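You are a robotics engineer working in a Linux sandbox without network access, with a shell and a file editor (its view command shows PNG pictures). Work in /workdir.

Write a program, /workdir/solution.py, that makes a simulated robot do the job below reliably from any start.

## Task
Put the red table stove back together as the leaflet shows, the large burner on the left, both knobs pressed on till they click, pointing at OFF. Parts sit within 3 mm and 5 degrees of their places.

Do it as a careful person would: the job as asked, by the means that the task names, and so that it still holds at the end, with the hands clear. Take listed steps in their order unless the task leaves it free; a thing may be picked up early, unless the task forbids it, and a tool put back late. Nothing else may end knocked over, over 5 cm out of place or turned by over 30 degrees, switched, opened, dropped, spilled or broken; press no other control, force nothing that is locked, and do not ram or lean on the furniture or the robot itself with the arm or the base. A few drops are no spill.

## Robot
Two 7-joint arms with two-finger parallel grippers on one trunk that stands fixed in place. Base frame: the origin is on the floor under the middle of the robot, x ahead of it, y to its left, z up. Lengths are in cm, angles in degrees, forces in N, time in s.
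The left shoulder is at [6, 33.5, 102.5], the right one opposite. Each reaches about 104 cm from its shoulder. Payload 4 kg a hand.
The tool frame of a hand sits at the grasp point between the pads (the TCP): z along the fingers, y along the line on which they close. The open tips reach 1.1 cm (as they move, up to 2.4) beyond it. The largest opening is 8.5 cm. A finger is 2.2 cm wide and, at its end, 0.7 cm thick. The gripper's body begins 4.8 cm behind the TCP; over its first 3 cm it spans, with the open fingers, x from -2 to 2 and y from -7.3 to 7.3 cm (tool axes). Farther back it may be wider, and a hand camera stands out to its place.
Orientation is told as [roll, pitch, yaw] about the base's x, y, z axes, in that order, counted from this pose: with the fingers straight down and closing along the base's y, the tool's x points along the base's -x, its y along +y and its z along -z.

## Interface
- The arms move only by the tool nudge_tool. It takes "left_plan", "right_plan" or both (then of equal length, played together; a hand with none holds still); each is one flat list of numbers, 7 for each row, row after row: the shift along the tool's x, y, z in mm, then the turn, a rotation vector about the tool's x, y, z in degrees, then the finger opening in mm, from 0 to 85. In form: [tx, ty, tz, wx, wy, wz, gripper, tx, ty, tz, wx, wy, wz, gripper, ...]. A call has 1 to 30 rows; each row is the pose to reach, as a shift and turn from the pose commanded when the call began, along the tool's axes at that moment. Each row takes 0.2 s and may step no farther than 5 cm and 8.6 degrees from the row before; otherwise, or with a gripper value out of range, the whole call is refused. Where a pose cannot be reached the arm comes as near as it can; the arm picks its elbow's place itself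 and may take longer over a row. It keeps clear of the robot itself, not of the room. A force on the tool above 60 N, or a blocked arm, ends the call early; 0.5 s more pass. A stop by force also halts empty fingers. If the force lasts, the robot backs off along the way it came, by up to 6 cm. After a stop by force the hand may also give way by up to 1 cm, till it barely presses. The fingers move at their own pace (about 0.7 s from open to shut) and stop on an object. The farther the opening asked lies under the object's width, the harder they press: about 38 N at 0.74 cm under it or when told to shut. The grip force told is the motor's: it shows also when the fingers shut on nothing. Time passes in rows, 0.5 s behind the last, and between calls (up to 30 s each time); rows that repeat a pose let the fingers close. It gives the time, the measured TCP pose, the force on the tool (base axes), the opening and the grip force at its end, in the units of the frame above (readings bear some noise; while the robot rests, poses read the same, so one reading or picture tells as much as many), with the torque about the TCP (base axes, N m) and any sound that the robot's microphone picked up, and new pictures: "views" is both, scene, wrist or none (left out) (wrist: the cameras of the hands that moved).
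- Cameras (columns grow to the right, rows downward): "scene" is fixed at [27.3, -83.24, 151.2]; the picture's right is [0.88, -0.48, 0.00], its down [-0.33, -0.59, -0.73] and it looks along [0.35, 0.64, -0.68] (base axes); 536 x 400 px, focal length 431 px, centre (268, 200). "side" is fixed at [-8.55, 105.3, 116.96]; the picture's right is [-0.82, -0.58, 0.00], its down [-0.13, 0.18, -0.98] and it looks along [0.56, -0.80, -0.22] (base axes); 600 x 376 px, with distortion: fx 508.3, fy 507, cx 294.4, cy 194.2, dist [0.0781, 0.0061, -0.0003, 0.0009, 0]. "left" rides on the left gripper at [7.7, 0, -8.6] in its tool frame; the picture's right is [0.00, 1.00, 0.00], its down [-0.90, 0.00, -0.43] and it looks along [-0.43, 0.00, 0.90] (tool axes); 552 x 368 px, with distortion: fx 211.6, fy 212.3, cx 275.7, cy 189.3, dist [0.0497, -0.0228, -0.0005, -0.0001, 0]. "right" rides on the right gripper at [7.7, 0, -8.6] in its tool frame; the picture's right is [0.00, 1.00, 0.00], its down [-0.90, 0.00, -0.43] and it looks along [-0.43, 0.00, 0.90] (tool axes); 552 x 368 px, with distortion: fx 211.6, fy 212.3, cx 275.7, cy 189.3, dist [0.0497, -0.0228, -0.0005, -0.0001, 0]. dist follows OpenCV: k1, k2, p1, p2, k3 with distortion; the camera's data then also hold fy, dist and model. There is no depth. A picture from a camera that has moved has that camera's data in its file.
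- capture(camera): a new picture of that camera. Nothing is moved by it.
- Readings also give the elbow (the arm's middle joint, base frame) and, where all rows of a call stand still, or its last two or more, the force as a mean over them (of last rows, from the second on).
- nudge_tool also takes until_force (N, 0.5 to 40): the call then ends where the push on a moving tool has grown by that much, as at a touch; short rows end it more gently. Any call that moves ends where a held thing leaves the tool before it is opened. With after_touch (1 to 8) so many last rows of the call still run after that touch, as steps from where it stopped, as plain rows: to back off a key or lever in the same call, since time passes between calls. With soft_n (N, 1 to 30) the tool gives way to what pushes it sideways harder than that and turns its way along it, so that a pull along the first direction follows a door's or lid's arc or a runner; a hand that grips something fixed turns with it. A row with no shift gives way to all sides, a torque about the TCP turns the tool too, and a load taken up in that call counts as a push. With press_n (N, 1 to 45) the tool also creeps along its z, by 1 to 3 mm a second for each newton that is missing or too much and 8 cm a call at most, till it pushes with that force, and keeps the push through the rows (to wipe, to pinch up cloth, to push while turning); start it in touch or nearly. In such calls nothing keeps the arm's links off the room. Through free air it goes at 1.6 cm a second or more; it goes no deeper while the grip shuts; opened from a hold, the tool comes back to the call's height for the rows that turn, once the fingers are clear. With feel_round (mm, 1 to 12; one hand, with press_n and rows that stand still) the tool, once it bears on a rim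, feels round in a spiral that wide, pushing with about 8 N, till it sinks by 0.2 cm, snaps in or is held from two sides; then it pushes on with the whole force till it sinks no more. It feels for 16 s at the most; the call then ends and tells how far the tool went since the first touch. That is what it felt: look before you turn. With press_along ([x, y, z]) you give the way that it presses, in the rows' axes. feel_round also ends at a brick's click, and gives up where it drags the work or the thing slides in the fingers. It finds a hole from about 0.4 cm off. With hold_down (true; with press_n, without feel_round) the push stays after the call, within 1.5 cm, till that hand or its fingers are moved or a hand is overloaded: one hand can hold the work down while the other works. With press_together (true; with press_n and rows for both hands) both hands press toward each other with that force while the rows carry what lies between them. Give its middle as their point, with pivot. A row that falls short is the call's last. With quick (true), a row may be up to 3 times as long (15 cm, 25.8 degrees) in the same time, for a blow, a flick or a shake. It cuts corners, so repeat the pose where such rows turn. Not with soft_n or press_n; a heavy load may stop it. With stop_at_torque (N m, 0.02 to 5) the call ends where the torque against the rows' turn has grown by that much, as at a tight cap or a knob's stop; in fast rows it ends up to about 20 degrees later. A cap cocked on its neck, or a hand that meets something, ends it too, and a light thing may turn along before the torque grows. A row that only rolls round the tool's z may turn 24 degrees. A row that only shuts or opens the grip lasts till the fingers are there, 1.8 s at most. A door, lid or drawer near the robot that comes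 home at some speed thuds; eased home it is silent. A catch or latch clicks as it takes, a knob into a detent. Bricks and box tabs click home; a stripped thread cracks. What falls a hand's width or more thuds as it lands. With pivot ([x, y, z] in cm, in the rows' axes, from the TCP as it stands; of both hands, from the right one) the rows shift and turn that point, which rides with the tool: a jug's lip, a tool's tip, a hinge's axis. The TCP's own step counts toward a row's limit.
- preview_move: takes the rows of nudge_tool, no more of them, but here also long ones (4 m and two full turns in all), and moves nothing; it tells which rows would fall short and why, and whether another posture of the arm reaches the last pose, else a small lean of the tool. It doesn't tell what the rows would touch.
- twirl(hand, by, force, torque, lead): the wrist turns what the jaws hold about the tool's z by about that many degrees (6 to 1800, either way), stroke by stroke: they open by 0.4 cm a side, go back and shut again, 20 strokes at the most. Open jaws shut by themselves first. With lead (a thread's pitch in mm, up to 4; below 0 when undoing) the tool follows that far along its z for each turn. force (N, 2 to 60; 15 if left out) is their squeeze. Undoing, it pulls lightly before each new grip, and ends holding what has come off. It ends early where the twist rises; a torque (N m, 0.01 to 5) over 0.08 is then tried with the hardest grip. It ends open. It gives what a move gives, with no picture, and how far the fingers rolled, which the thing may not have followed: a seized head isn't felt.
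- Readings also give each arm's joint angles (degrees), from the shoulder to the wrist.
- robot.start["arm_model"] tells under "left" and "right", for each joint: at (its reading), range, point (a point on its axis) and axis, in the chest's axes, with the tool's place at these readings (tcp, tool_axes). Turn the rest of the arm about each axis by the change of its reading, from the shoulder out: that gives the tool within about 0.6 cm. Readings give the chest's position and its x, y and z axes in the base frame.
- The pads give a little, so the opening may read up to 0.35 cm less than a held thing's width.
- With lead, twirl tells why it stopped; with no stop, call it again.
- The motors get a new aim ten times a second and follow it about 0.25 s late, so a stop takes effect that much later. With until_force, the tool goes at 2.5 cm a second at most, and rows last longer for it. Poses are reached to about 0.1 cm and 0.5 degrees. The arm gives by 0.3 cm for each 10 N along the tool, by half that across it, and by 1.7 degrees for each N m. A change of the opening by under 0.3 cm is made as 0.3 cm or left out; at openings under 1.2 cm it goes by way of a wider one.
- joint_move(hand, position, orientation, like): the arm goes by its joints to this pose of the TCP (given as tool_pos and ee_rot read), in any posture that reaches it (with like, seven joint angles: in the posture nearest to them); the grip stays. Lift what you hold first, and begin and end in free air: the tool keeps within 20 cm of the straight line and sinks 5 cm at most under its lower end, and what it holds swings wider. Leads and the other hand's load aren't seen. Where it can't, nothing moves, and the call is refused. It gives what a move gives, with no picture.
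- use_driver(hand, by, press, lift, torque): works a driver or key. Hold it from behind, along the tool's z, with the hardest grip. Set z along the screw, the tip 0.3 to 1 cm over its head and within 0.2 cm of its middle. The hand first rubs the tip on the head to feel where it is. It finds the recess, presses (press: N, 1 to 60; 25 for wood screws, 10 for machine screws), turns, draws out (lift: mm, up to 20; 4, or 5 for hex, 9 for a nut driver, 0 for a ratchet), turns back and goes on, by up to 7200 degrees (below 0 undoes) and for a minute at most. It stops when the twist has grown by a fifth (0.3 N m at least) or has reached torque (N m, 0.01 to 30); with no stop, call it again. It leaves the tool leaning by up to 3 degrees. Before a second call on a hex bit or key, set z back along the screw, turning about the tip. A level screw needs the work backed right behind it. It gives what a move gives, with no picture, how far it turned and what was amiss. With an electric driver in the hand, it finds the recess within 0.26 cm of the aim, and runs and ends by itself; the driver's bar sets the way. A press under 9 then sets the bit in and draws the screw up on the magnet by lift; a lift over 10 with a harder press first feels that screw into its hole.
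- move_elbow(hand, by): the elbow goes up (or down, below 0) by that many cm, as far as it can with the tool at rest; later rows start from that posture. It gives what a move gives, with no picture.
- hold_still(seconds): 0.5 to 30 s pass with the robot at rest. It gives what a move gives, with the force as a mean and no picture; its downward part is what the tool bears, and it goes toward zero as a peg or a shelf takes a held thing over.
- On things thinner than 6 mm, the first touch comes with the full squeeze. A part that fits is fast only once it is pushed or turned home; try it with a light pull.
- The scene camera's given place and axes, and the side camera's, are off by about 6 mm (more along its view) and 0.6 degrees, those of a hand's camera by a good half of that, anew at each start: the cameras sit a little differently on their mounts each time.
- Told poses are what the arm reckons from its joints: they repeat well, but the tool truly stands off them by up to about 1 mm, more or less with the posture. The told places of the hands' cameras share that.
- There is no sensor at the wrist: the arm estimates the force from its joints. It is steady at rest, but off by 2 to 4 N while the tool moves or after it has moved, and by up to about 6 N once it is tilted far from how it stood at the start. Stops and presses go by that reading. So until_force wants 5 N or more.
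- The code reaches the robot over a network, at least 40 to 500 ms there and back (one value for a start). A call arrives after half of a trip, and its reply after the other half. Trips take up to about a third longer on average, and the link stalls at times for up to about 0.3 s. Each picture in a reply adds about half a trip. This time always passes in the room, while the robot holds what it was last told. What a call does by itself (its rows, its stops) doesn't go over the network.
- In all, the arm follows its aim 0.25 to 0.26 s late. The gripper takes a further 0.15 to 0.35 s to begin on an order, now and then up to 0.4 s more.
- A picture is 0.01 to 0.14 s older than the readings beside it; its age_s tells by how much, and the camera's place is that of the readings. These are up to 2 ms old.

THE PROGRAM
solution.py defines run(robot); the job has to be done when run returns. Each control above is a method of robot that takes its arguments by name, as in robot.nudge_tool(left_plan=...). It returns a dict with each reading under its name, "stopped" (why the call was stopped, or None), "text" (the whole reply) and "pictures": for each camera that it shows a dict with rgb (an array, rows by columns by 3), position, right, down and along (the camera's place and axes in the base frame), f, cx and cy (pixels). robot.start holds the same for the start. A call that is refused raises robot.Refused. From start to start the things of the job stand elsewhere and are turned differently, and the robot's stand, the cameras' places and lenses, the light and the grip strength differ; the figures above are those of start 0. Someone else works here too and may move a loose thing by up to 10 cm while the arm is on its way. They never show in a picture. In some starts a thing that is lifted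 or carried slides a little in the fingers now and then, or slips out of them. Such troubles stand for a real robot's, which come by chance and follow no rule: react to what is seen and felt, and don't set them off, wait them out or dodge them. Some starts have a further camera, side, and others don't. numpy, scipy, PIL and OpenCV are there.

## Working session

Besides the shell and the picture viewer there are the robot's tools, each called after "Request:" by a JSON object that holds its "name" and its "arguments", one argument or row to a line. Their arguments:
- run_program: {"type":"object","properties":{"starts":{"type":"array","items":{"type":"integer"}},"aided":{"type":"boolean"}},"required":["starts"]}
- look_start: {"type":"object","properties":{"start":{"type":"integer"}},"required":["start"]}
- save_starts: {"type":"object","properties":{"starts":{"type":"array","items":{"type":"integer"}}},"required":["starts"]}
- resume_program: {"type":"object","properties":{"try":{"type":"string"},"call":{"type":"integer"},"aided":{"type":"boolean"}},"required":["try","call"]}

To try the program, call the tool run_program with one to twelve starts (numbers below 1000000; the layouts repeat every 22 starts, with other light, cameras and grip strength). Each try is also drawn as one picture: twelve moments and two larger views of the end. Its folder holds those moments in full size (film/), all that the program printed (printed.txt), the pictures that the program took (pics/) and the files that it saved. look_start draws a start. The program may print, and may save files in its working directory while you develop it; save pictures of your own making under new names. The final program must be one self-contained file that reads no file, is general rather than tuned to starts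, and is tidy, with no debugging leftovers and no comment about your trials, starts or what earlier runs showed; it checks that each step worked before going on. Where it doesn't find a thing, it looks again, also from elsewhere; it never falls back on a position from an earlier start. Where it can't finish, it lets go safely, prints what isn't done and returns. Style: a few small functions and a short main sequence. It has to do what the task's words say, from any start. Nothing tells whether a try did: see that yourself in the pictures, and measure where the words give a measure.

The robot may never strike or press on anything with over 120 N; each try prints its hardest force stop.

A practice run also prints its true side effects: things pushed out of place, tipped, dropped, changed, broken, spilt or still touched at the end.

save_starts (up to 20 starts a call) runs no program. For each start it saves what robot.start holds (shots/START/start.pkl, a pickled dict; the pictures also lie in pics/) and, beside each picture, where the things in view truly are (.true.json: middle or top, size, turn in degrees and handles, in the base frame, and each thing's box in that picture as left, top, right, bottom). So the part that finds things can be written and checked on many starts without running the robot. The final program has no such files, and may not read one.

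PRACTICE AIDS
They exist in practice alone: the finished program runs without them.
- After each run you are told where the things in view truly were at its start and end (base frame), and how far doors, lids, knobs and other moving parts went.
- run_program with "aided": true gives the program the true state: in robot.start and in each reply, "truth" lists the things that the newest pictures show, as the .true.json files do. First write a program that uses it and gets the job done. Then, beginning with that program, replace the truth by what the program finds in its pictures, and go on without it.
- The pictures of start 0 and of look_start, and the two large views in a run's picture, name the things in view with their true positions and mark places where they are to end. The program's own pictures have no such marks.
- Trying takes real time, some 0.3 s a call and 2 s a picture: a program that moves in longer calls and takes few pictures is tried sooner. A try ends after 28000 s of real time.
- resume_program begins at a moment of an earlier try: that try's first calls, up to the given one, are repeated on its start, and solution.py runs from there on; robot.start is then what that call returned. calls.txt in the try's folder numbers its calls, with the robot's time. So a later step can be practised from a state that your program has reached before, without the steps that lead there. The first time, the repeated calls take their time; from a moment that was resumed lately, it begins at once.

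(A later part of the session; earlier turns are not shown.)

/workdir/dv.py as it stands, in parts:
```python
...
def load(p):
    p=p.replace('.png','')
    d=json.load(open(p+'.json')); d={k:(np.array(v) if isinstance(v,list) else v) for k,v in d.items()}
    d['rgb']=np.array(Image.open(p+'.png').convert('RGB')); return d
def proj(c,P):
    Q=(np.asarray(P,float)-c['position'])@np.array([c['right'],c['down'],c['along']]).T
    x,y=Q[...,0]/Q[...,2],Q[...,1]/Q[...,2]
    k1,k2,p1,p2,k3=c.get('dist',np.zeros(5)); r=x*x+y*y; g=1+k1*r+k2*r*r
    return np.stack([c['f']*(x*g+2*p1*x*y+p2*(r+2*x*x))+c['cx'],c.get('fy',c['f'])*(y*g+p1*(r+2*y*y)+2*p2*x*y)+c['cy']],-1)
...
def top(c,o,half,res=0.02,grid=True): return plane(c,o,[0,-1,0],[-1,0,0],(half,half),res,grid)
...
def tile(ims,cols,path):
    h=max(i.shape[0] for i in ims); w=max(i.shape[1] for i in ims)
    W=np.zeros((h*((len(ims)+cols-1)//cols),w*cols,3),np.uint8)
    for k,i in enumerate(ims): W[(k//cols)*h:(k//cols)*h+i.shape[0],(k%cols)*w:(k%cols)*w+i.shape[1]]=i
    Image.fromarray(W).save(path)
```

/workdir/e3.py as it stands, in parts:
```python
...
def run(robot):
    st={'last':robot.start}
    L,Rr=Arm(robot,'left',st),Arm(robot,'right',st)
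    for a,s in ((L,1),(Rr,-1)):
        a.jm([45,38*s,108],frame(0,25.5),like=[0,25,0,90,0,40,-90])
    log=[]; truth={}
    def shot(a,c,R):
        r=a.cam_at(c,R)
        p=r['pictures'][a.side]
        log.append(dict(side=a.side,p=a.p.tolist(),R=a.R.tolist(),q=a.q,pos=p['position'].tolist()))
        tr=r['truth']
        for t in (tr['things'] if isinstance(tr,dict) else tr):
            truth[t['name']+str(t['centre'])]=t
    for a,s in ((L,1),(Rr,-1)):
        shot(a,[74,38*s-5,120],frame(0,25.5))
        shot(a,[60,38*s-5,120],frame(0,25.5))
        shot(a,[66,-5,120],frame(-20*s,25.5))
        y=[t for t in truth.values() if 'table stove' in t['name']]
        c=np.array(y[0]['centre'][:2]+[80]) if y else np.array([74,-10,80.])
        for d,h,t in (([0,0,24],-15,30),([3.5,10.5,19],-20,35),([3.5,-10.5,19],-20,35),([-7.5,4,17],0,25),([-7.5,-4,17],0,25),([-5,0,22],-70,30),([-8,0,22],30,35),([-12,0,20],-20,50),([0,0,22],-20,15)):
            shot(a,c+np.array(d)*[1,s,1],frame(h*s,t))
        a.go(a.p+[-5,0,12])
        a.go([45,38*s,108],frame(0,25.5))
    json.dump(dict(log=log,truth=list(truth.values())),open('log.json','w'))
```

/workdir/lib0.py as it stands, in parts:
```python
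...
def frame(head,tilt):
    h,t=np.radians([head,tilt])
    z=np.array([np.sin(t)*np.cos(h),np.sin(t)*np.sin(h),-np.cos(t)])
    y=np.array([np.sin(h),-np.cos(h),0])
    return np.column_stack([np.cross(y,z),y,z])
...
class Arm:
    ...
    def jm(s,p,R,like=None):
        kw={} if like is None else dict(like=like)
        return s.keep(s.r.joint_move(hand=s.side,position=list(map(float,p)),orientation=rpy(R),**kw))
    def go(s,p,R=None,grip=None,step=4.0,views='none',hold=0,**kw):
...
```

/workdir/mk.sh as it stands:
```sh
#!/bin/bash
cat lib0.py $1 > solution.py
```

View /workdir/tmp/a.png

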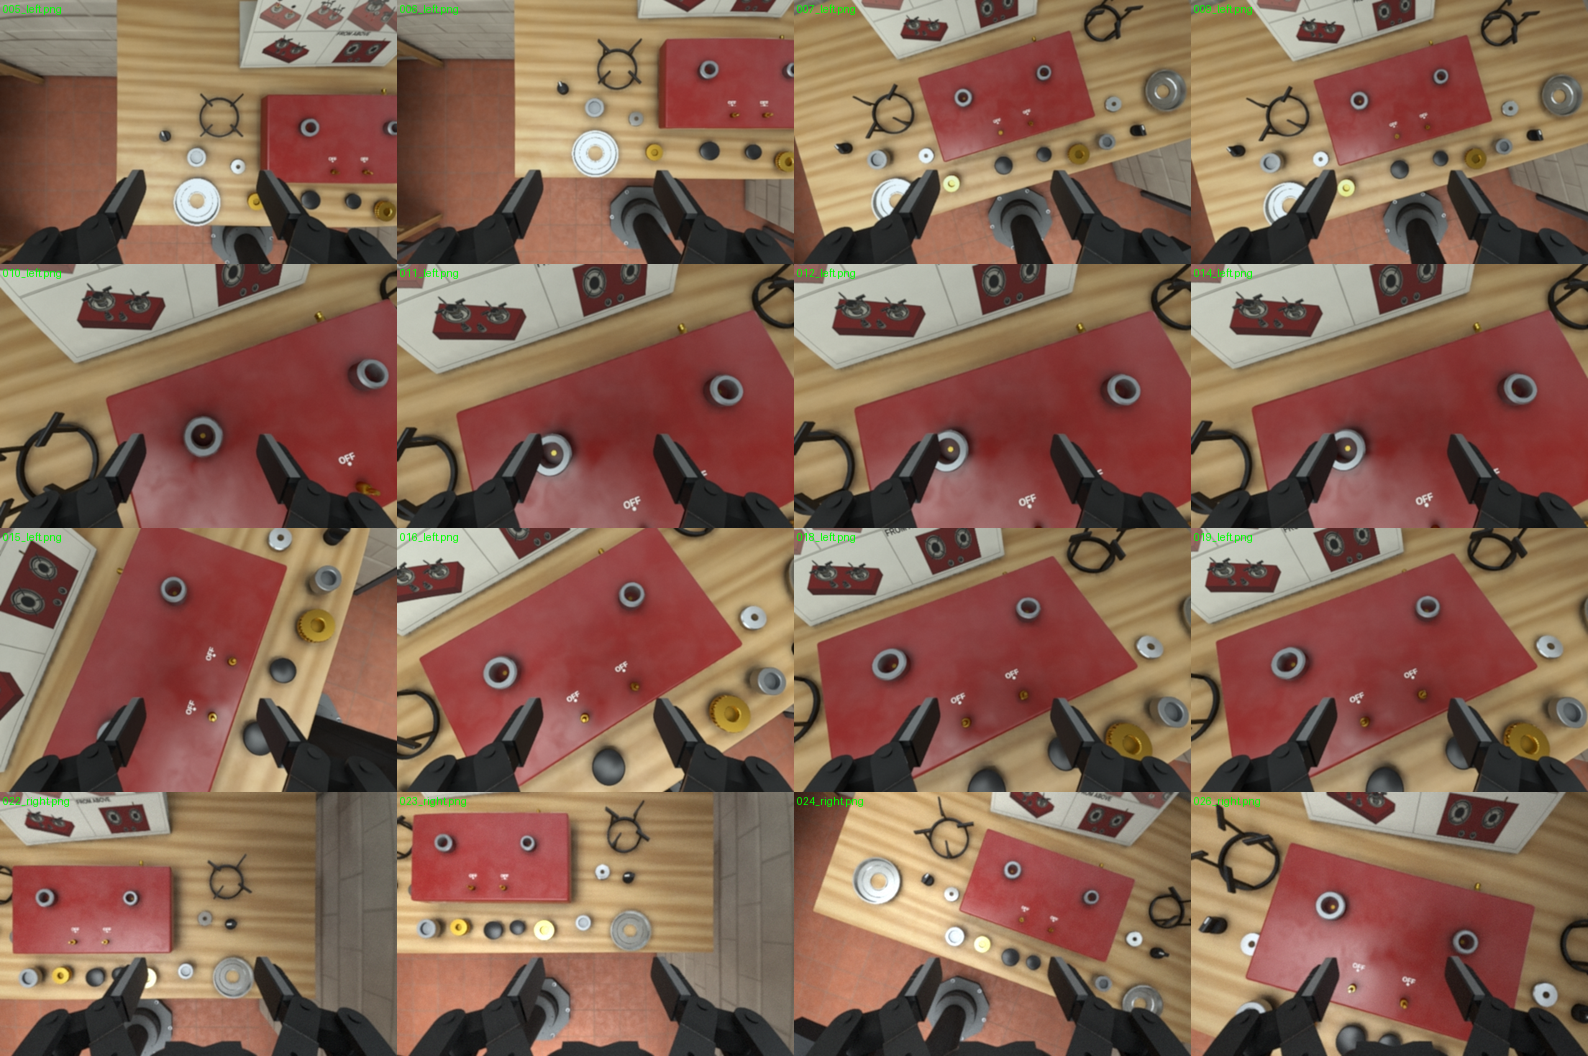

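```bash
cd /workdir; cat > kin.py <<'E'
import numpy as np,pickle
from scipy.optimize import least_squares
from lib0 import *
def fk(m,q,chest=(0,0,102.48)):
    R=np.eye(3);t=np.zeros(3);pts=[]
    for a,p,q0,qi in zip(m['axis'],m['point'],m['at'],q):
        pts.append(R@p+t+chest)
        r=Rot.from_rotvec(np.array(a)/np.linalg.norm(a)*(qi-q0),degrees=True).as_matrix()
        t=t+R@(p-r@np.array(p));R=R@r
    return R@m['tcp']+t+chest,R@np.array(m['tool_axes']).T,pts
def ik(m,p,R,q0):
    def f(q):
        P,Q,_=fk(m,q); return np.r_[P-p,Rot.from_matrix(Q.T@R).as_rotvec(degrees=True),0.001*(q-q0)]
    return least_squares(f,q0).x
if __name__=='__main__':
    np.set_printoptions(precision=1,suppress=True,linewidth=200)
    for i in range(22):
        s=pickle.load(open(f'shots/{i}/start.pkl','rb'))
        print(i,s['left_joint angles'],s['right_joint angles'])
    for side,sg in (('left',1),('right',-1)):
        m=s['arm_model'][side]
        q=ik(m,[48,38*sg,108],frame(0,25.5),np.array([-15,15,-15,100,0,40,0.]));print(q,fk(m,q))
E
python3 kin.py
```

```text
0 [-0.4, 18.4, -35.4, 87.5, 10.8, 77.5, 144.0] [-11.5, 16.1, -46.2, 82.4, 11.5, 86.3, 145.7]
1 [132.2, -45.7, 79.4, 92.9, 44.9, 95.5, 128.3] [-9.9, 18.0, -46.6, 84.2, 12.9, 83.5, 143.2]
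2 [-14.9, 24.1, -60.2, 84.7, 20.9, 83.3, 134.4] [-37.4, 32.7, -73.7, 89.9, 31.7, 81.3, 141.2]
3 [-40.0, 31.2, -76.2, 87.4, 30.4, 85.1, 143.3] [-7.7, 18.2, -45.3, 81.5, 12.8, 85.7, 142.8]
4 [8.0, 22.0, -31.7, 82.5, 11.6, 78.7, 139.9] [120.9, -26.8, 75.9, 93.3, 26.0, 93.3, 135.1]
5 [0.4, 14.4, -30.8, 81.0, 7.3, 86.6, 149.1] [-18.9, 29.4, -54.2, 82.0, 23.8, 80.5, 144.5]
6 [-11.4, 20.7, -34.0, 79.7, 11.3, 83.0, 157.8] [-0.8, 31.3, -39.0, 72.6, 19.3, 82.5, 143.5]
7 [5.6, 15.7, -27.1, 78.0, 7.1, 88.2, 147.9] [-4.7, 32.2, -42.4, 78.5, 21.7, 77.4, 142.1]
8 [-6.1, 18.6, -42.8, 85.4, 12.7, 80.9, 142.8] [-43.0, 36.2, -84.3, 89.2, 36.0, 87.3, 137.9]
9 [11.8, 24.5, -30.1, 82.1, 12.3, 76.7, 137.6] [30.2, 29.8, 64.0, 82.4, -26.7, 84.2, -146.6]
10 [128.1, -38.6, 95.3, 94.9, 38.8, 82.9, 143.0] [6.4, 19.9, -32.5, 76.6, 10.6, 86.5, 142.0]
11 [138.0, -46.4, 78.8, 86.7, 46.3, 100.3, 126.6] [9.9, 22.5, -30.6, 80.4, 11.4, 80.2, 139.5]
12 [-3.6, 17.6, -39.4, 82.9, 11.2, 83.4, 144.2] [-33.8, 34.5, -71.3, 91.0, 33.2, 78.6, 138.8]
13 [-1.2, 19.7, -39.0, 84.5, 12.4, 80.2, 141.7] [1.8, 16.5, -32.4, 80.0, 8.8, 86.1, 146.2]
14 [-41.0, 44.3, -78.9, 81.6, 43.3, 88.3, 144.7] [-5.8, 30.6, -41.5, 78.4, 20.1, 78.5, 144.2]
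15 [1.0, 12.2, -25.4, 89.6, 5.3, 79.4, 153.2] [11.9, 19.7, -25.0, 78.0, 8.3, 84.0, 143.5]
16 [13.4, 18.9, 30.9, 88.3, -9.9, 75.6, -161.4] [11.6, 34.8, -28.5, 67.1, 16.0, 81.8, 142.0]
17 [5.2, 14.1, -24.9, 80.2, 5.9, 86.9, 150.3] [-23.3, 32.3, -62.3, 83.2, 28.6, 81.5, 140.6]
18 [-1.8, 21.5, -43.4, 80.6, 14.6, 83.6, 138.9] [-40.9, 39.2, -70.9, 82.8, 37.0, 83.8, 150.4]
19 [-14.5, 36.3, -62.2, 75.2, 31.6, 86.5, 135.5] [-40.8, 33.9, -81.3, 86.2, 33.5, 88.3, 140.1]
20 [-36.6, 29.1, -72.7, 82.2, 27.8, 88.6, 145.4] [-20.2, 30.5, -56.2, 83.4, 25.3, 79.5, 143.2]
21 [-0.7, 27.2, -31.9, 75.2, 14.1, 81.5, 149.6] [-18.5, 32.6, -56.2, 84.5, 27.3, 77.4, 140.5]
[-20.   -1.3  -9.6 107.2  -6.2  49.1  13.4] (array([ 48.,  38., 108.]), array([[ 0.9,  0. ,  0.4],
       [ 0. , -1. ,  0. ],
       [ 0.4, -0. , -0.9]]), [array([ 6. , 33. , 89.6]), array([  5.8,  33.5, 102.5]), array([  5.2,  33.9, 123.5]), array([  4.8,  33.2, 144.5]), array([ 24.7,  36.2, 138.8]), array([ 34.7,  38. , 135.9]), array([ 41.9,  38. , 120.8])])
[-20.   -1.3  -9.6 107.1  -6.2  49.1  13.4] (array([ 48., -38., 108.]), array([[ 0.9, -0. ,  0.4],
       [-0. , -1. , -0. ],
       [ 0.4,  0. , -0.9]]), [array([  6. , -33. ,  89.6]), array([  5.8, -33.5, 102.5]), array([  5.2, -33.9, 123.5]), array([  4.8, -33.2, 144.5]), array([ 24.7, -36.2, 138.8]), array([ 34.7, -38. , 135.9]), array([ 41.9, -38. , 120.8])])
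```

```bash
cd /workdir; python3 - <<'E'
from kin import *
np.set_printoptions(precision=1,suppress=True,linewidth=200)
s=pickle.load(open(f'shots/0/start.pkl','rb'))
m=s['arm_model']['left']
q=ik(m,[62,36,106],frame(0,25.5),np.array([-15,20,-25,90,10,45,0.]));print(q,fk(m,q)[2][3])
E
python3 - <<'E'
s=open('/workdir/e3.py').read()
s=s.replace("a.jm([45,38*s,108],frame(0,25.5),like=[0,25,0,90,0,40,-90])","r=a.jm([62,36*s,106],frame(0,25.5),like=[-15,18,-20,90,8,48,0]); print(r['time'],a.q)")
s=s.replace("a.go([45,38*s,108],frame(0,25.5))","a.go([60,40*s,106],frame(0,25.5))")
s=s.replace("        p=r['pictures'][a.side]\n","        p=r['pictures'][a.side]\n        if np.linalg.norm(p['position']-c)>0.5: print('short',c,a.q,r['text'][:200])\n")
s=s.replace("[66,-5,120]","[64,-5,112]").replace("[74,38*s-5,120]","[76,38*s-5,117]").replace("[60,38*s-5,120]","[62,38*s-5,117]")
s=s.replace("([3.5,-10.5,19],-20,35)","([1,-8,19],-25,42)").replace("([0,0,22],-20,15)","([-6,2,22],-20,15)").replace("([-5,0,22],-70,30)","([-8,0,22],-70,30)").replace("([-8,0,22],30,35)","([-10,4,22],30,35)")
open('/workdir/e3.py','w').write(s)
E
./mk.sh e3.py
```

```text
[-19.5  18.9 -21.2  88.1   8.4  48.8  -3.3] [ 18.4  38.  142.4]
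```

Request:
{"name": "run_program", "arguments": {
  "starts": [1,4,9],
  "aided": true
}}

```text
start 1: the program ran to its end; ended at 82 s after 30 calls; force stops 0; side effects: none; picture: runs/007_start1/film.png
truly, at the start (base frame, cm): large drip ring middle [57.6, 42.5, 74.6], turned -41.0 degrees; large burner cup middle [56.9, 23.6, 75.4], turned -76.0 degrees; large burner crown middle [54.3, -17.5, 74.8], turned -114.0 degrees; large burner cap middle [55.8, 4.6, 74.6], turned -73.0 degrees; large pan support middle [89.1, 38.5, 76.7], turned -47.0 degrees; stove knob bezel middle [67.0, 26.5, 74.4], turned -71.0 degrees; small drip ring middle [59.1, -37.1, 74.6], turned 164.0 degrees; small burner cup middle [75.0, -30.8, 75.4], turned 141.0 degrees; small burner crown middle [57.2, 13.7, 74.8], turned 176.0 degrees; small burner cap middle [52.3, -6.0, 74.6], turned 156.0 degrees; small pan support middle [87.4, -32.7, 76.7], turned -48.0 degrees; stove knob bezel middle [62.0, -49.0, 74.4], turned -28.0 degrees; black stove knob middle [73.7, 25.5, 75.2], turned -110.0 degrees; black stove knob middle [71.6, -24.1, 75.2], turned -78.0 degrees
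truly, at the end (base frame, cm): large drip ring middle [57.6, 42.5, 74.6], turned -41.0 degrees; large burner cup middle [56.9, 23.6, 75.4], turned -76.0 degrees; large burner crown middle [54.3, -17.5, 74.8], turned -114.0 degrees; large burner cap middle [55.8, 4.6, 74.6], turned -73.0 degrees; large pan support middle [89.1, 38.5, 76.7], turned -47.0 degrees; stove knob bezel middle [67.0, 26.5, 74.4], turned -71.0 degrees; small drip ring middle [59.1, -37.1, 74.6], turned 164.0 degrees; small burner cup middle [75.0, -30.8, 75.4], turned 141.0 degrees; small burner crown middle [57.2, 13.7, 74.8], turned 176.0 degrees; small burner cap middle [52.3, -6.0, 74.6], turned 156.0 degrees; small pan support middle [87.4, -32.7, 76.7], turned -48.0 degrees; stove knob bezel middle [62.0, -49.0, 74.4], turned -28.0 degrees; black stove knob middle [73.7, 25.5, 75.2], turned -110.0 degrees; black stove knob middle [71.6, -24.1, 75.2], turned -78.0 degrees
7.4 [-16.4, 18.4, -16.6, 88.3, 5.8, 48.5, -1.2]
15.5 [-16.1, 18.5, -16.5, 88.0, 6.1, 49.0, -1.3]

start 4: the program ran to its end; ended at 82 s after 30 calls; force stops 0; side effects: none; picture: runs/007_start4/film.png
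truly, at the start (base frame, cm): large drip ring middle [59.4, 20.5, 74.6], turned -84.0 degrees; large burner cup middle [57.4, 6.5, 75.4], turned -97.0 degrees; large burner crown middle [54.6, -28.4, 74.8], turned -92.0 degrees; large burner cap middle [54.9, -10.7, 74.6], turned -90.0 degrees; large pan support middle [77.1, 15.7, 76.7], turned -135.0 degrees; stove knob bezel middle [64.9, 33.5, 74.4], turned -156.0 degrees; small drip ring middle [53.8, -48.7, 74.6], turned -157.0 degrees; small burner cup middle [57.2, -35.6, 75.4], turned 9.0 degrees; small burner crown middle [55.0, -2.8, 74.8], turned -84.0 degrees; small burner cap middle [55.0, -20.3, 74.6], turned -90.0 degrees; small pan support middle [74.7, -49.0, 76.7], turned -168.0 degrees; stove knob bezel middle [59.2, -67.7, 74.4], turned 39.0 degrees; black stove knob middle [76.0, 30.8, 75.2], turned 110.0 degrees; black stove knob middle [67.9, -65.6, 75.2], turned 178.0 degrees
truly, at the end (base frame, cm): large drip ring middle [59.4, 20.5, 74.6], turned -84.0 degrees; large burner cup middle [57.4, 6.5, 75.4], turned -97.0 degrees; large burner crown middle [54.6, -28.4, 74.8], turned -92.0 degrees; large burner cap middle [54.9, -10.7, 74.6], turned -90.0 degrees; large pan support middle [77.1, 15.7, 76.7], turned -135.0 degrees; stove knob bezel middle [64.9, 33.5, 74.4], turned -156.0 degrees; small drip ring middle [53.8, -48.7, 74.6], turned -157.0 degrees; small burner cup middle [57.2, -35.6, 75.4], turned 9.0 degrees; small burner crown middle [55.0, -2.8, 74.8], turned -84.0 degrees; small burner cap middle [55.0, -20.3, 74.6], turned -90.0 degrees; small pan support middle [74.7, -49.0, 76.7], turned -168.0 degrees; stove knob bezel middle [59.2, -67.7, 74.4], turned 39.0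 degrees; black stove knob middle [76.0, 30.8, 75.2], turned 110.0 degrees; black stove knob middle [67.9, -65.6, 75.2], turned 178.0 degrees; red table stove middle [74.0, -15.0, 77.9], turned -90.0 degrees
7.9 [-15.7, 18.4, -15.8, 88.2, 5.5, 48.7, -0.9]
15.6 [-15.4, 18.3, -15.5, 88.4, 5.6, 48.4, -0.8]

start 9: the program ran to its end; ended at 86 s after 30 calls; force stops 0; side effects: none; picture: runs/007_start9/film.png
truly, at the start (base frame, cm): large drip ring middle [57.3, 27.4, 74.6], turned 30.0 degrees; large burner cup middle [52.8, 8.7, 75.4], turned -132.0 degrees; large burner crown middle [57.2, -25.1, 74.8], turned -113.0 degrees; large burner cap middle [55.6, -10.2, 74.6], turned -100.0 degrees; large pan support middle [77.5, 17.9, 76.7], turned -20.0 degrees; stove knob bezel middle [87.0, 32.7, 74.4], turned 164.0 degrees; small drip ring middle [57.8, -54.2, 74.6], turned -40.0 degrees; small burner cup middle [54.2, -35.7, 75.4], turned -121.0 degrees; small burner crown middle [57.7, -1.7, 74.8], turned 6.0 degrees; small burner cap middle [62.4, -40.0, 74.6], turned -136.0 degrees; small pan support middle [82.8, -47.9, 76.7], turned 93.0 degrees; stove knob bezel middle [71.7, -57.3, 74.4], turned 137.0 degrees; black stove knob middle [64.4, 12.5, 75.2], turned -119.0 degrees; black stove knob middle [72.8, -49.5, 75.2], turned -162.0 degrees; red table stove middle [74.0, -15.0, 77.9], turned -90.0 degrees
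truly, at the end (base frame, cm): large drip ring middle [57.3, 27.4, 74.6], turned 30.0 degrees; large burner cup middle [52.8, 8.7, 75.4], turned -132.0 degrees; large burner crown middle [57.2, -25.1, 74.8], turned -113.0 degrees; large burner cap middle [55.6, -10.2, 74.6], turned -100.0 degrees; large pan support middle [77.5, 17.9, 76.7], turned -20.0 degrees; stove knob bezel middle [87.0, 32.7, 74.4], turned 164.0 degrees; small drip ring middle [57.8, -54.2, 74.6], turned -40.0 degrees; small burner cup middle [54.2, -35.7, 75.4], turned -121.0 degrees; small burner crown middle [57.7, -1.7, 74.8], turned 6.0 degrees; small burner cap middle [62.4, -40.0, 74.6], turned -136.0 degrees; small pan support middle [82.8, -47.9, 76.7], turned 93.0 degrees; stove knob bezel middle [71.7, -57.3, 74.4], turned 137.0 degrees; black stove knob middle [64.4, 12.5, 75.2], turned -119.0 degrees; black stove knob middle [72.8, -49.5, 75.2], turned -162.0 degrees; red table stove middle [74.0, -15.0, 77.9], turned -90.0 degrees
7.8 [-15.4, 18.4, -15.5, 88.1, 5.6, 48.8, -0.9]
16.0 [-15.6, 18.4, -15.8, 88.1, 5.8, 48.8, -1.3]
```

```bash
cd /workdir; python3 - <<'E'
from dv import *
import glob
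B='runs/004_start0/pics/';A='runs/005_start0/pics/'
fs=sorted(f for f in glob.glob('runs/007_start9/pics/*.png') if '000_' not in f)
ims=[top(load(B+'028_left'),[59.7,28.2,75.2],8,0.03),top(load(B+'040_left'),[82.7,23.1,79.5],8,0.03),top(load(B+'040_left'),[82.7,23.1,74.5],8,0.03),
top(load(fs[4]),[77.5,-4.5,81.8],4,0.015),top(load(fs[16]),[77.5,-25.5,81.8],4,0.015),top(load(fs[19]),[66.5,-11,80],4,0.015),
side(load(A+'036_left'),[59.7,28.4,75],(8,4),0.03),side(load(A+'020_right'),[82.9,-41.9,77],(8,4),0.03),side(load(A+'019_right'),[82.9,-41.9,77],(8,4),0.03)]
tile(ims,3,'tmp/a.png')
E
```

```text
(no output)
```

View /workdir/tmp/a.png

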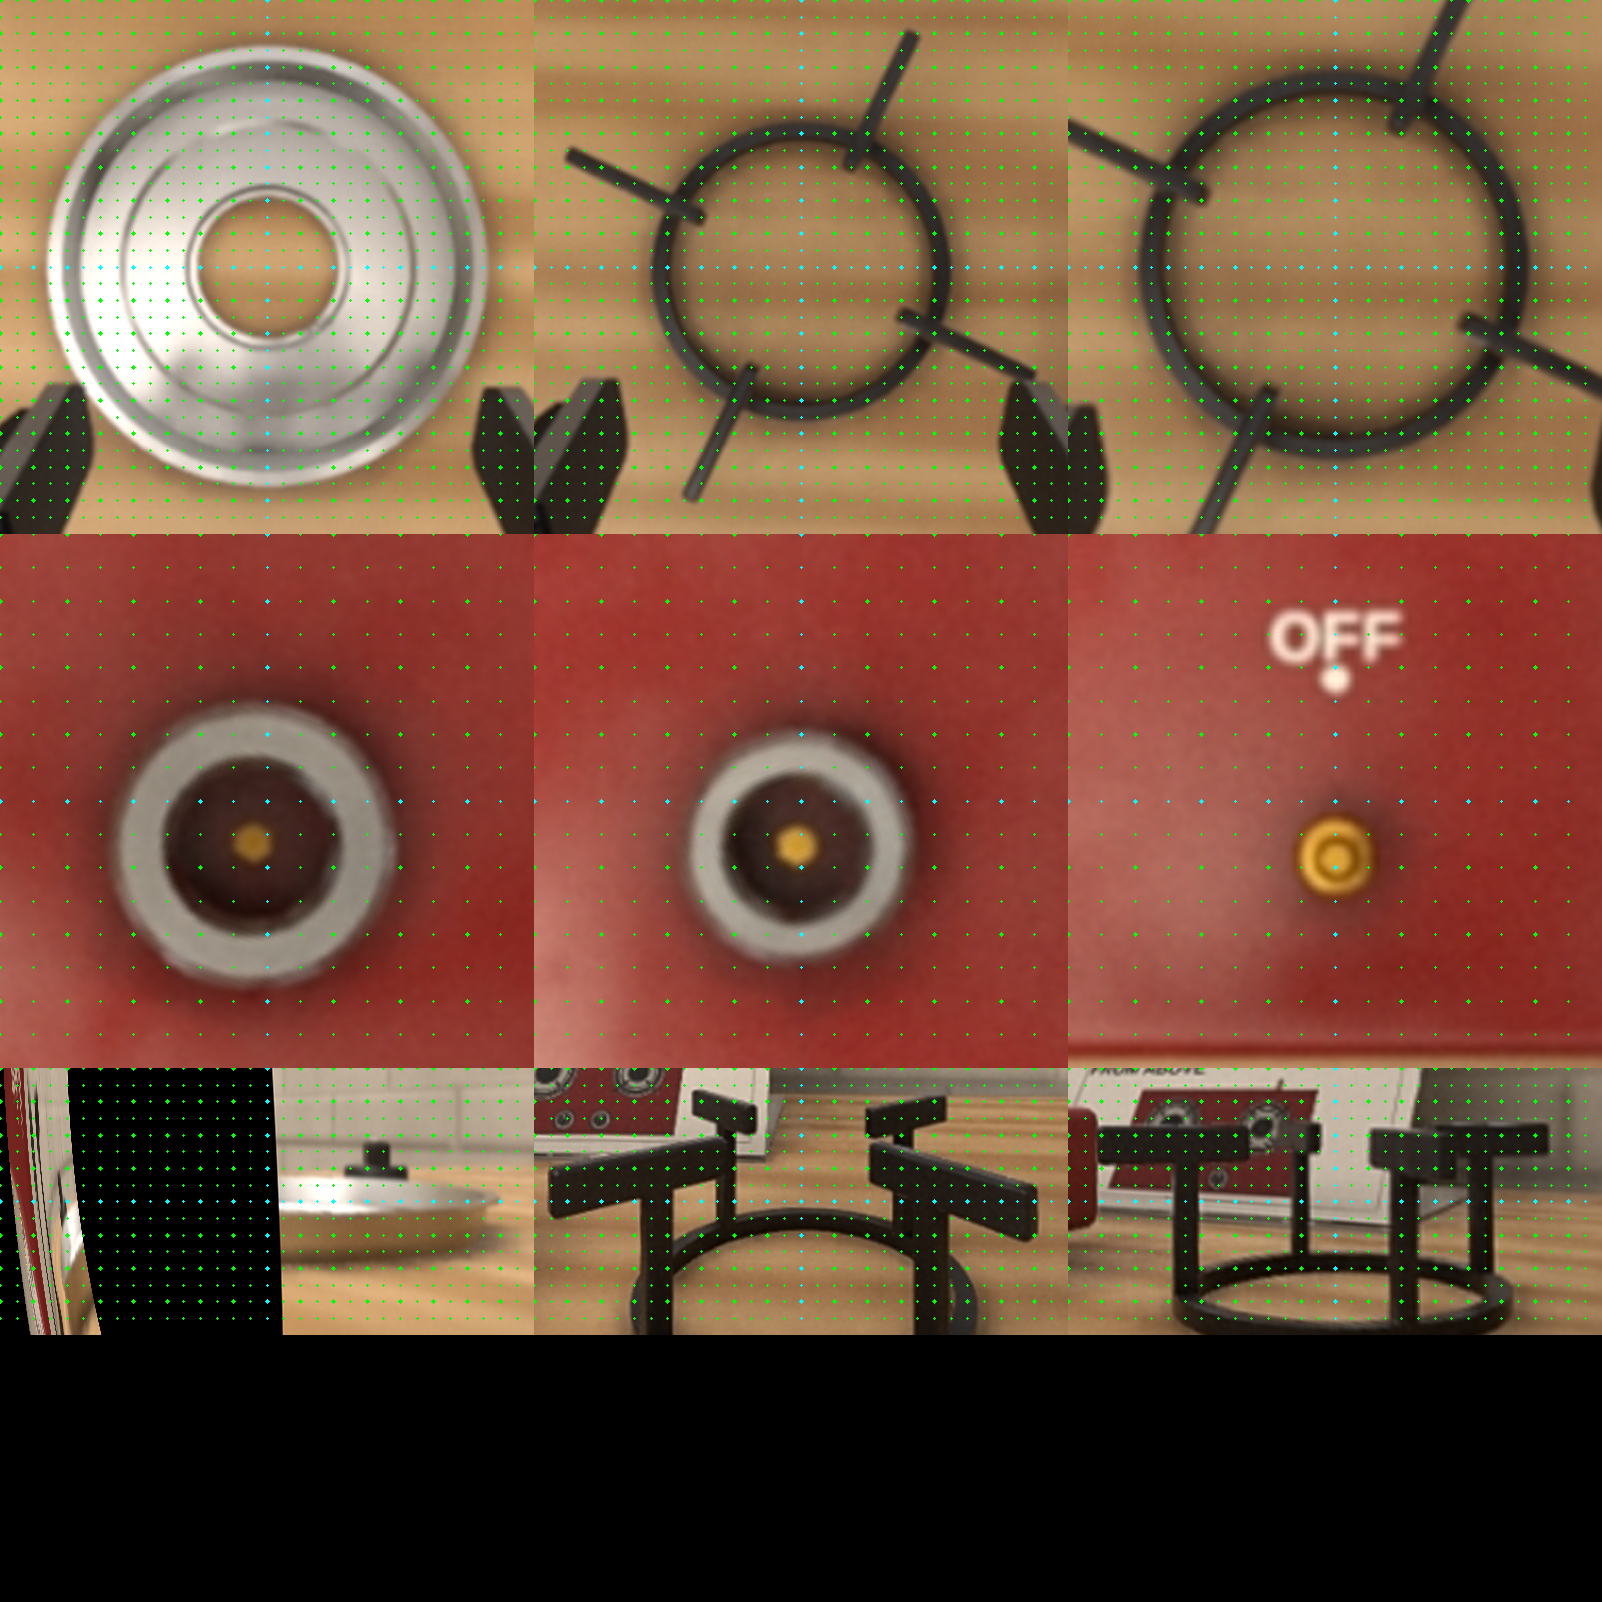

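```bash
cd /workdir; cat > cal0.py <<'E'
import numpy as np, cv2, json, glob, sys
from scipy.optimize import least_squares
from scipy.spatial.transform import Rotation as Rot
from dv import *
np.set_printoptions(precision=3,suppress=True,linewidth=200)
def corr(c,m):
    A=np.array([c['right'],c['down'],c['along']]); d=dict(c)
    d['position']=c['position']+m[:3]@A
    d['right'],d['down'],d['along']=Rot.from_rotvec(m[3:],degrees=True).as_matrix()@A
    return d
def samp(img,uv):
    uv=np.float32(uv); return cv2.remap(img,uv[...,0],uv[...,1],cv2.INTER_CUBIC,borderMode=cv2.BORDER_REPLICATE)
def circ(c,img,xy,r,z,sign,reach):
    a=np.linspace(0,2*np.pi,48,endpoint=False); n=np.c_[np.cos(a),np.sin(a)]
    s=np.arange(-reach,reach+1e-6,0.02); xy=np.array(xy,float)
    for it in range(3):
        P=xy+n[:,None]*(r+s)[None,:,None]
        v=samp(img,proj(c,np.dstack([P,np.full(P.shape[:2],z)])))
        g=sign*np.gradient(cv2.GaussianBlur(v,(0,0),2,sigmaY=0.01),axis=1)
        k=g.argmax(1); d=s[k]
        f=least_squares(lambda p:n@p[:2]+p[2]-d,[0,0,0],loss='cauchy',f_scale=0.03)
        xy+=f.x[:2]
    return xy,r+f.x[2],np.mean(abs(f.fun)<0.06)
def blob(c,img,xy,z):
    xy=np.array(xy,float)
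    a=np.arange(-1.7,1.71,0.04); G=np.stack(np.meshgrid(a,a,indexing='ij'),-1)
    for it in range(3):
        v=samp(img,proj(c,np.dstack([G+xy,np.full(G.shape[:2],z)])))
        bg=np.median(v); w=np.clip(v-bg-0.2*(v.max()-bg),0,None)
        xy+=(w[...,None]*G).sum((0,1))/w.sum()
    return xy,(w>0).mean()
def hidden(c,P):
    u,v=proj(c,P); return not(25<u<527 and 25<v<343) or (v>200 and abs(u-276)>55) or v>300
runs={'runs/007_start1':(74,0),'runs/007_start4':(74,-15),'runs/007_start9':(74,-15),'runs/006_start8':(79,-15),'runs/006_start6':(74,-5)}
if __name__=='__main__':
  import pickle
  G=np.array([[2.8,10.5,81.8],[2.8,-10.8,81.8],[-5.1,4,80],[-5.1,-4,80]])
  obs=[];k=0
  for run,S in runs.items():
    if run.endswith('t1'): S=(74,0)
    for side in ('left','right'):
        fs=sorted(f for f in glob.glob(f'{run}/pics/*_{side}.png') if '000_' not in f)
        for f in fs:
            c=load(f); im=np.float32(c['rgb'])
            gray=cv2.GaussianBlur((im[...,1]+im[...,2]+10)/(2*im[...,0]+10),(0,0),0.6); gb=cv2.GaussianBlur(im[...,1],(0,0),0.6)
            for j,g in enumerate(G):
                P=g+[*S,0]
                if hidden(c,P) or np.linalg.norm(P-c['position'])>32: continue
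                if j<2:
                    xy,r,q=circ(c,gb,P[:2],[2.1,1.7][j],81.7,-1,0.7)
                    xy,r,q=circ(c,gb,xy,[2.1,1.7][j],81.7,-1,0.3)
                    xy2,r2,q2=circ(c,gb,xy,[1.35,1.15][j],81.8,1,0.25)
                    if run.endswith('9'): print(f[-14:],j,xy-S,round(r,2),round(q,2),xy2-xy,round(r2,2),round(q2,2))
                    if q2>0.5: obs.append((k,j,S,c,proj(c,[*xy2,81.8])))
                else:
                    xy,q=blob(c,gb,P[:2],80)
                    if 0.08<q<0.25: obs.append((k,j,S,c,proj(c,[*xy,80])))
        k+=1
  def res(p):
    Gp=p[:12].reshape(4,3); M=p[12:].reshape(-1,6)
    return np.concatenate([proj(corr(c,M[k]),Gp[j]+[*S,0])-uv for k,j,S,c,uv in obs])
  f=least_squares(res,np.r_[G.ravel(),np.zeros(6*k)],loss='cauchy',f_scale=0.5)
  print(f.x[:12].reshape(4,3)); print(f.x[12:].reshape(-1,6))
  r=f.fun.reshape(-1,2); 
  for kk in range(k): print(kk,sum(o[0]==kk for o in obs),np.median(np.linalg.norm(r[[o[0]==kk for o in obs]],axis=1)))
  pickle.dump(f.x,open('tmp/cal0.pkl','wb'))
E
python3 -c "
from dv import *
c=load('runs/007_start1/pics/000_right'); tile([top(c,[74,0,80],30,0.1,False)],1,'tmp/a.png')
import json; print([t for t in json.load(open('runs/007_start1/log.json'))['truth'] if 'table' in t['name']])"; python3 cal0.py
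```

```text
[{'name': 'red table stove', 'centre': [74.0, 0.0, 77.9], 'size': [41.0, 23.0, 7.8], 'yaw': -90.0, 'tilt': 0, 'foot_top_z': [74.0, 81.8]}]
s/009_left.png 1 [  2.729 -10.082] 1.74 0.88 [ 0.041 -0.091] 1.14 1.0
s/010_left.png 0 [ 2.827 10.726] 2.0 0.75 [-0.003 -0.001] 1.34 0.96
s/010_left.png 1 [  2.818 -10.179] 1.62 0.58 [0.007 0.108] 1.15 0.88
s/011_left.png 1 [  2.818 -10.219] 1.61 0.75 [-0.007  0.004] 1.14 0.94
s/013_left.png 0 [ 2.424 10.559] 2.13 0.73 [0.08  0.055] 1.33 1.0
s/013_left.png 1 [  2.667 -10.143] 1.61 0.69 [-0.068  0.092] 1.14 0.85
s/014_left.png 0 [ 2.441 10.344] 2.15 0.85 [0.055 0.083] 1.32 0.88
s/014_left.png 1 [  2.498 -10.096] 1.74 0.69 [ 0.095 -0.051] 1.14 1.0
s/015_left.png 1 [  2.844 -10.189] 1.75 0.77 [ 0.07  -0.088] 1.13 0.98
s/017_left.png 0 [ 2.246 10.495] 2.13 0.73 [0.101 0.055] 1.33 1.0
s/017_left.png 1 [  2.481 -10.258] 1.62 0.67 [-0.068  0.061] 1.14 1.0
s/018_left.png 0 [ 2.413 10.455] 2.15 0.75 [0.073 0.062] 1.32 0.96
s/018_left.png 1 [  2.481 -10.039] 1.76 0.69 [ 0.091 -0.054] 1.12 0.9
s/020_left.png 0 [ 2.639 10.544] 2.13 0.79 [0.071 0.078] 1.33 1.0
/028_right.png 0 [ 2.751 10.419] 2.01 0.94 [-0.018 -0.027] 1.32 1.0
/029_right.png 0 [ 2.753 10.027] 2.16 0.75 [-0.009  0.11 ] 1.32 1.0
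/029_right.png 1 [  2.791 -10.45 ] 1.61 0.83 [-0.007  0.009] 1.14 1.0
/030_right.png 0 [ 2.758 10.488] 2.0 1.0 [-0.024 -0.013] 1.33 1.0
/032_right.png 0 [ 2.48  10.085] 2.15 0.88 [0.047 0.084] 1.31 0.9
/032_right.png 1 [  2.717 -10.384] 1.6 0.75 [-0.073  0.033] 1.13 1.0
/033_right.png 0 [ 2.633 10.404] 2.0 0.67 [-0.053 -0.03 ] 1.32 1.0
/033_right.png 1 [  2.634 -10.183] 1.78 0.71 [ 0.053 -0.082] 1.14 0.9
/034_right.png 0 [ 2.534 10.48 ] 2.16 0.77 [0.076 0.075] 1.33 1.0
/036_right.png 0 [ 2.433 10.099] 2.15 0.71 [0.071 0.079] 1.32 0.98
/036_right.png 1 [  2.665 -10.491] 1.62 0.75 [-0.049  0.018] 1.13 1.0
/037_right.png 0 [ 2.428 10.257] 2.17 0.71 [0.087 0.073] 1.31 0.92
/037_right.png 1 [  2.502 -10.35 ] 1.78 0.67 [ 0.087 -0.057] 1.13 0.94
/039_right.png 1 [  2.648 -10.199] 1.73 0.73 [ 0.082 -0.075] 1.13 1.0
[[  2.779  10.425  81.369]
 [  2.769 -10.572  81.406]
 [ -5.167   3.981  80.057]
 [ -5.166  -4.004  80.081]]
[[ 0.078  0.223  0.01  -0.139 -0.271 -0.099]
 [ 0.377  0.126  0.556 -0.08   0.176  0.426]
 [-0.174 -0.312 -0.543  0.261  0.403 -0.199]
 [-0.06  -0.04  -0.041  0.56  -0.002 -0.082]
 [ 0.382 -0.028  0.151 -0.057  0.215 -0.058]
 [ 0.183  0.024  0.091  0.086  0.293 -0.085]
 [-0.582 -1.306 -1.122 -1.373  1.469  1.63 ]
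 [-0.183 -0.12  -0.108 -0.09   0.088 -0.278]
 [-0.013 -0.353  0.479 -0.18   0.252  0.074]
 [-0.138  0.073 -0.49   0.332 -0.352 -0.25 ]]
0 25 0.20753684892039412
1 26 0.5610507304834146
2 18 0.27189339887300945
3 26 0.18954280944280671
4 26 0.19922108421712761
5 26 0.46072219388783386
6 0 nan
7 28 0.35418411854214565
8 20 0.21444049176086782
9 26 0.24111818716155725
numpy/_core/fromnumeric.py:3860: RuntimeWarning: Mean of empty slice.
  return _methods._mean(a, axis=axis, dtype=dtype,
numpy/_core/_methods.py:144: RuntimeWarning: invalid value encountered in scalar divide
  ret = ret.dtype.type(ret / rcount)
```

```bash
cd /workdir; sed -i 's/81\.8/81.4/g; s/81\.7/81.3/g; s/\[2.8,-10.8/[2.8,-10.5/; s/\[1.35,1.15\]/[1.37,1.17]/; s/if run.endswith(.9.): print/if 0: print/' cal0.py; python3 cal0.py 2>/dev/null | head -14; cat > tmp/t.py <<'E'
import sys; sys.path.insert(0,'.')
from cal0 import *
import pickle
x=pickle.load(open('tmp/cal0.pkl','rb')); M=x[12:].reshape(-1,6);k=0
ims=[]
for run,S in list(runs.items())[:3]:
    for side in ('left','right'):
        fs=sorted(f for f in glob.glob(f'{run}/pics/*_{side}.png') if '000_' not in f)
        sg=1 if side=='left' else -1
        for i,y in ((6,4*sg),(7,-4*sg)):
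            c=corr(load(fs[i]),M[k]); im=np.float32(c['rgb']); gb=cv2.GaussianBlur(im[...,1],(0,0),0.6)
            xy,r,q=circ(c,gb,[S[0]-8.2,S[1]+y],0.6,80.8,-1,0.2); o,_=blob(c,gb,[S[0]-5.17,S[1]+y],80)
            print(xy-S,r,q,xy-o)
        c=corr(load(fs[4]),M[k]); im=np.float32(c['rgb']); gb=cv2.GaussianBlur(im[...,1],(0,0),0.6)
        print('seat',[circ(c,gb,[S[0]+2.8,S[1]+10.5*sg],r,z,s,0.15)[1:] for r,z,s in (([1.37,1.17][sg<0],81.4,1),([2.05,1.65][sg<0],81.4,-1),([2.25,1.85][sg<0],81.2,-1))])
        ims.append(top(corr(load(fs[2]),M[k]),[S[0]+6,S[1],74],36,0.14,False))
        k+=1
for im in ims:
    for d in range(-30,31,10):
        p=int((36-d)/0.14); im[p,::4]=(0,255,0); im[::4,p]=(0,255,0)
tile(ims,3,'tmp/a.png')
E
python3 tmp/t.py
```

```text
[[  2.781  10.427  81.369]
 [  2.773 -10.572  81.395]
 [ -5.167   3.983  80.057]
 [ -5.165  -4.001  80.083]]
[[ 0.066  0.214  0.011 -0.113 -0.294 -0.096]
 [ 0.389  0.123  0.562 -0.078  0.217  0.427]
 [-0.207 -0.254 -0.557  0.085  0.313 -0.121]
 [-0.055 -0.041 -0.035  0.557  0.017 -0.08 ]
 [ 0.385 -0.032  0.153 -0.047  0.231 -0.061]
 [ 0.186  0.023  0.093  0.085  0.311 -0.089]
 [ 2.366  1.62   0.825 -0.39  -1.468 -1.217]
 [-0.181 -0.129 -0.106 -0.068  0.1   -0.279]
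 [-0.005 -0.357  0.483 -0.17   0.281  0.069]
 [-0.132  0.065 -0.488  0.347 -0.33  -0.243]]
[-8.332  3.916] 0.5082361722347902 1.0 [-3.171 -0.104]
[-8.334 -4.071] 0.5102731962831637 1.0 [-3.18  -0.069]
seat [(np.float64(1.3408688544799776), np.float64(1.0)), (np.float64(2.0944305311749716), np.float64(0.8125)), (np.float64(2.1951756221321155), np.float64(1.0))]
[-8.331 -4.092] 0.49849245987744606 1.0 [-3.161 -0.05 ]
[-8.328  3.903] 0.5002051500143401 0.9791666666666666 [-3.169 -0.035]
seat [(np.float64(1.1709276761034448), np.float64(1.0)), (np.float64(1.627275618541368), np.float64(0.7916666666666666)), (np.float64(1.7976279213769581), np.float64(1.0))]
[-8.328  3.928] 0.5072690280214105 1.0 [-3.184 -0.058]
[-8.32  -4.055] 0.505342177818302 1.0 [-3.171 -0.052]
seat [(np.float64(1.3507270382758274), np.float64(0.9791666666666666)), (np.float64(2.0544896798169514), np.float64(0.8958333333333334)), (np.float64(2.185846037293684), np.float64(1.0))]
[-8.337 -4.078] 0.518905065243978 0.9375 [-3.18  -0.076]
[-8.332  3.917] 0.5106168691132281 1.0 [-3.173 -0.05 ]
seat [(np.float64(1.159252467340076), np.float64(1.0)), (np.float64(1.6376781531065754), np.float64(0.6875)), (np.float64(1.7932750216300288), np.float64(1.0))]
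[-8.344  3.926] 0.5004932627488196 1.0 [-3.189 -0.045]
[-8.324 -4.064] 0.5020265010897562 1.0 [-3.175 -0.076]
seat [(np.float64(1.3606521370169384), np.float64(1.0)), (np.float64(2.023357032665439), np.float64(0.7291666666666666)), (np.float64(2.1829356984889725), np.float64(0.9583333333333334))]
[-8.33  -4.094] 0.5104764929786694 1.0 [-3.168 -0.088]
[-8.346  3.887] 0.5120422507751129 1.0 [-3.183 -0.084]
seat [(np.float64(1.1556309537877327), np.float64(1.0)), (np.float64(1.6329245513636514), np.float64(0.875)), (np.float64(1.7781401415283353), np.float64(0.9791666666666666))]
```

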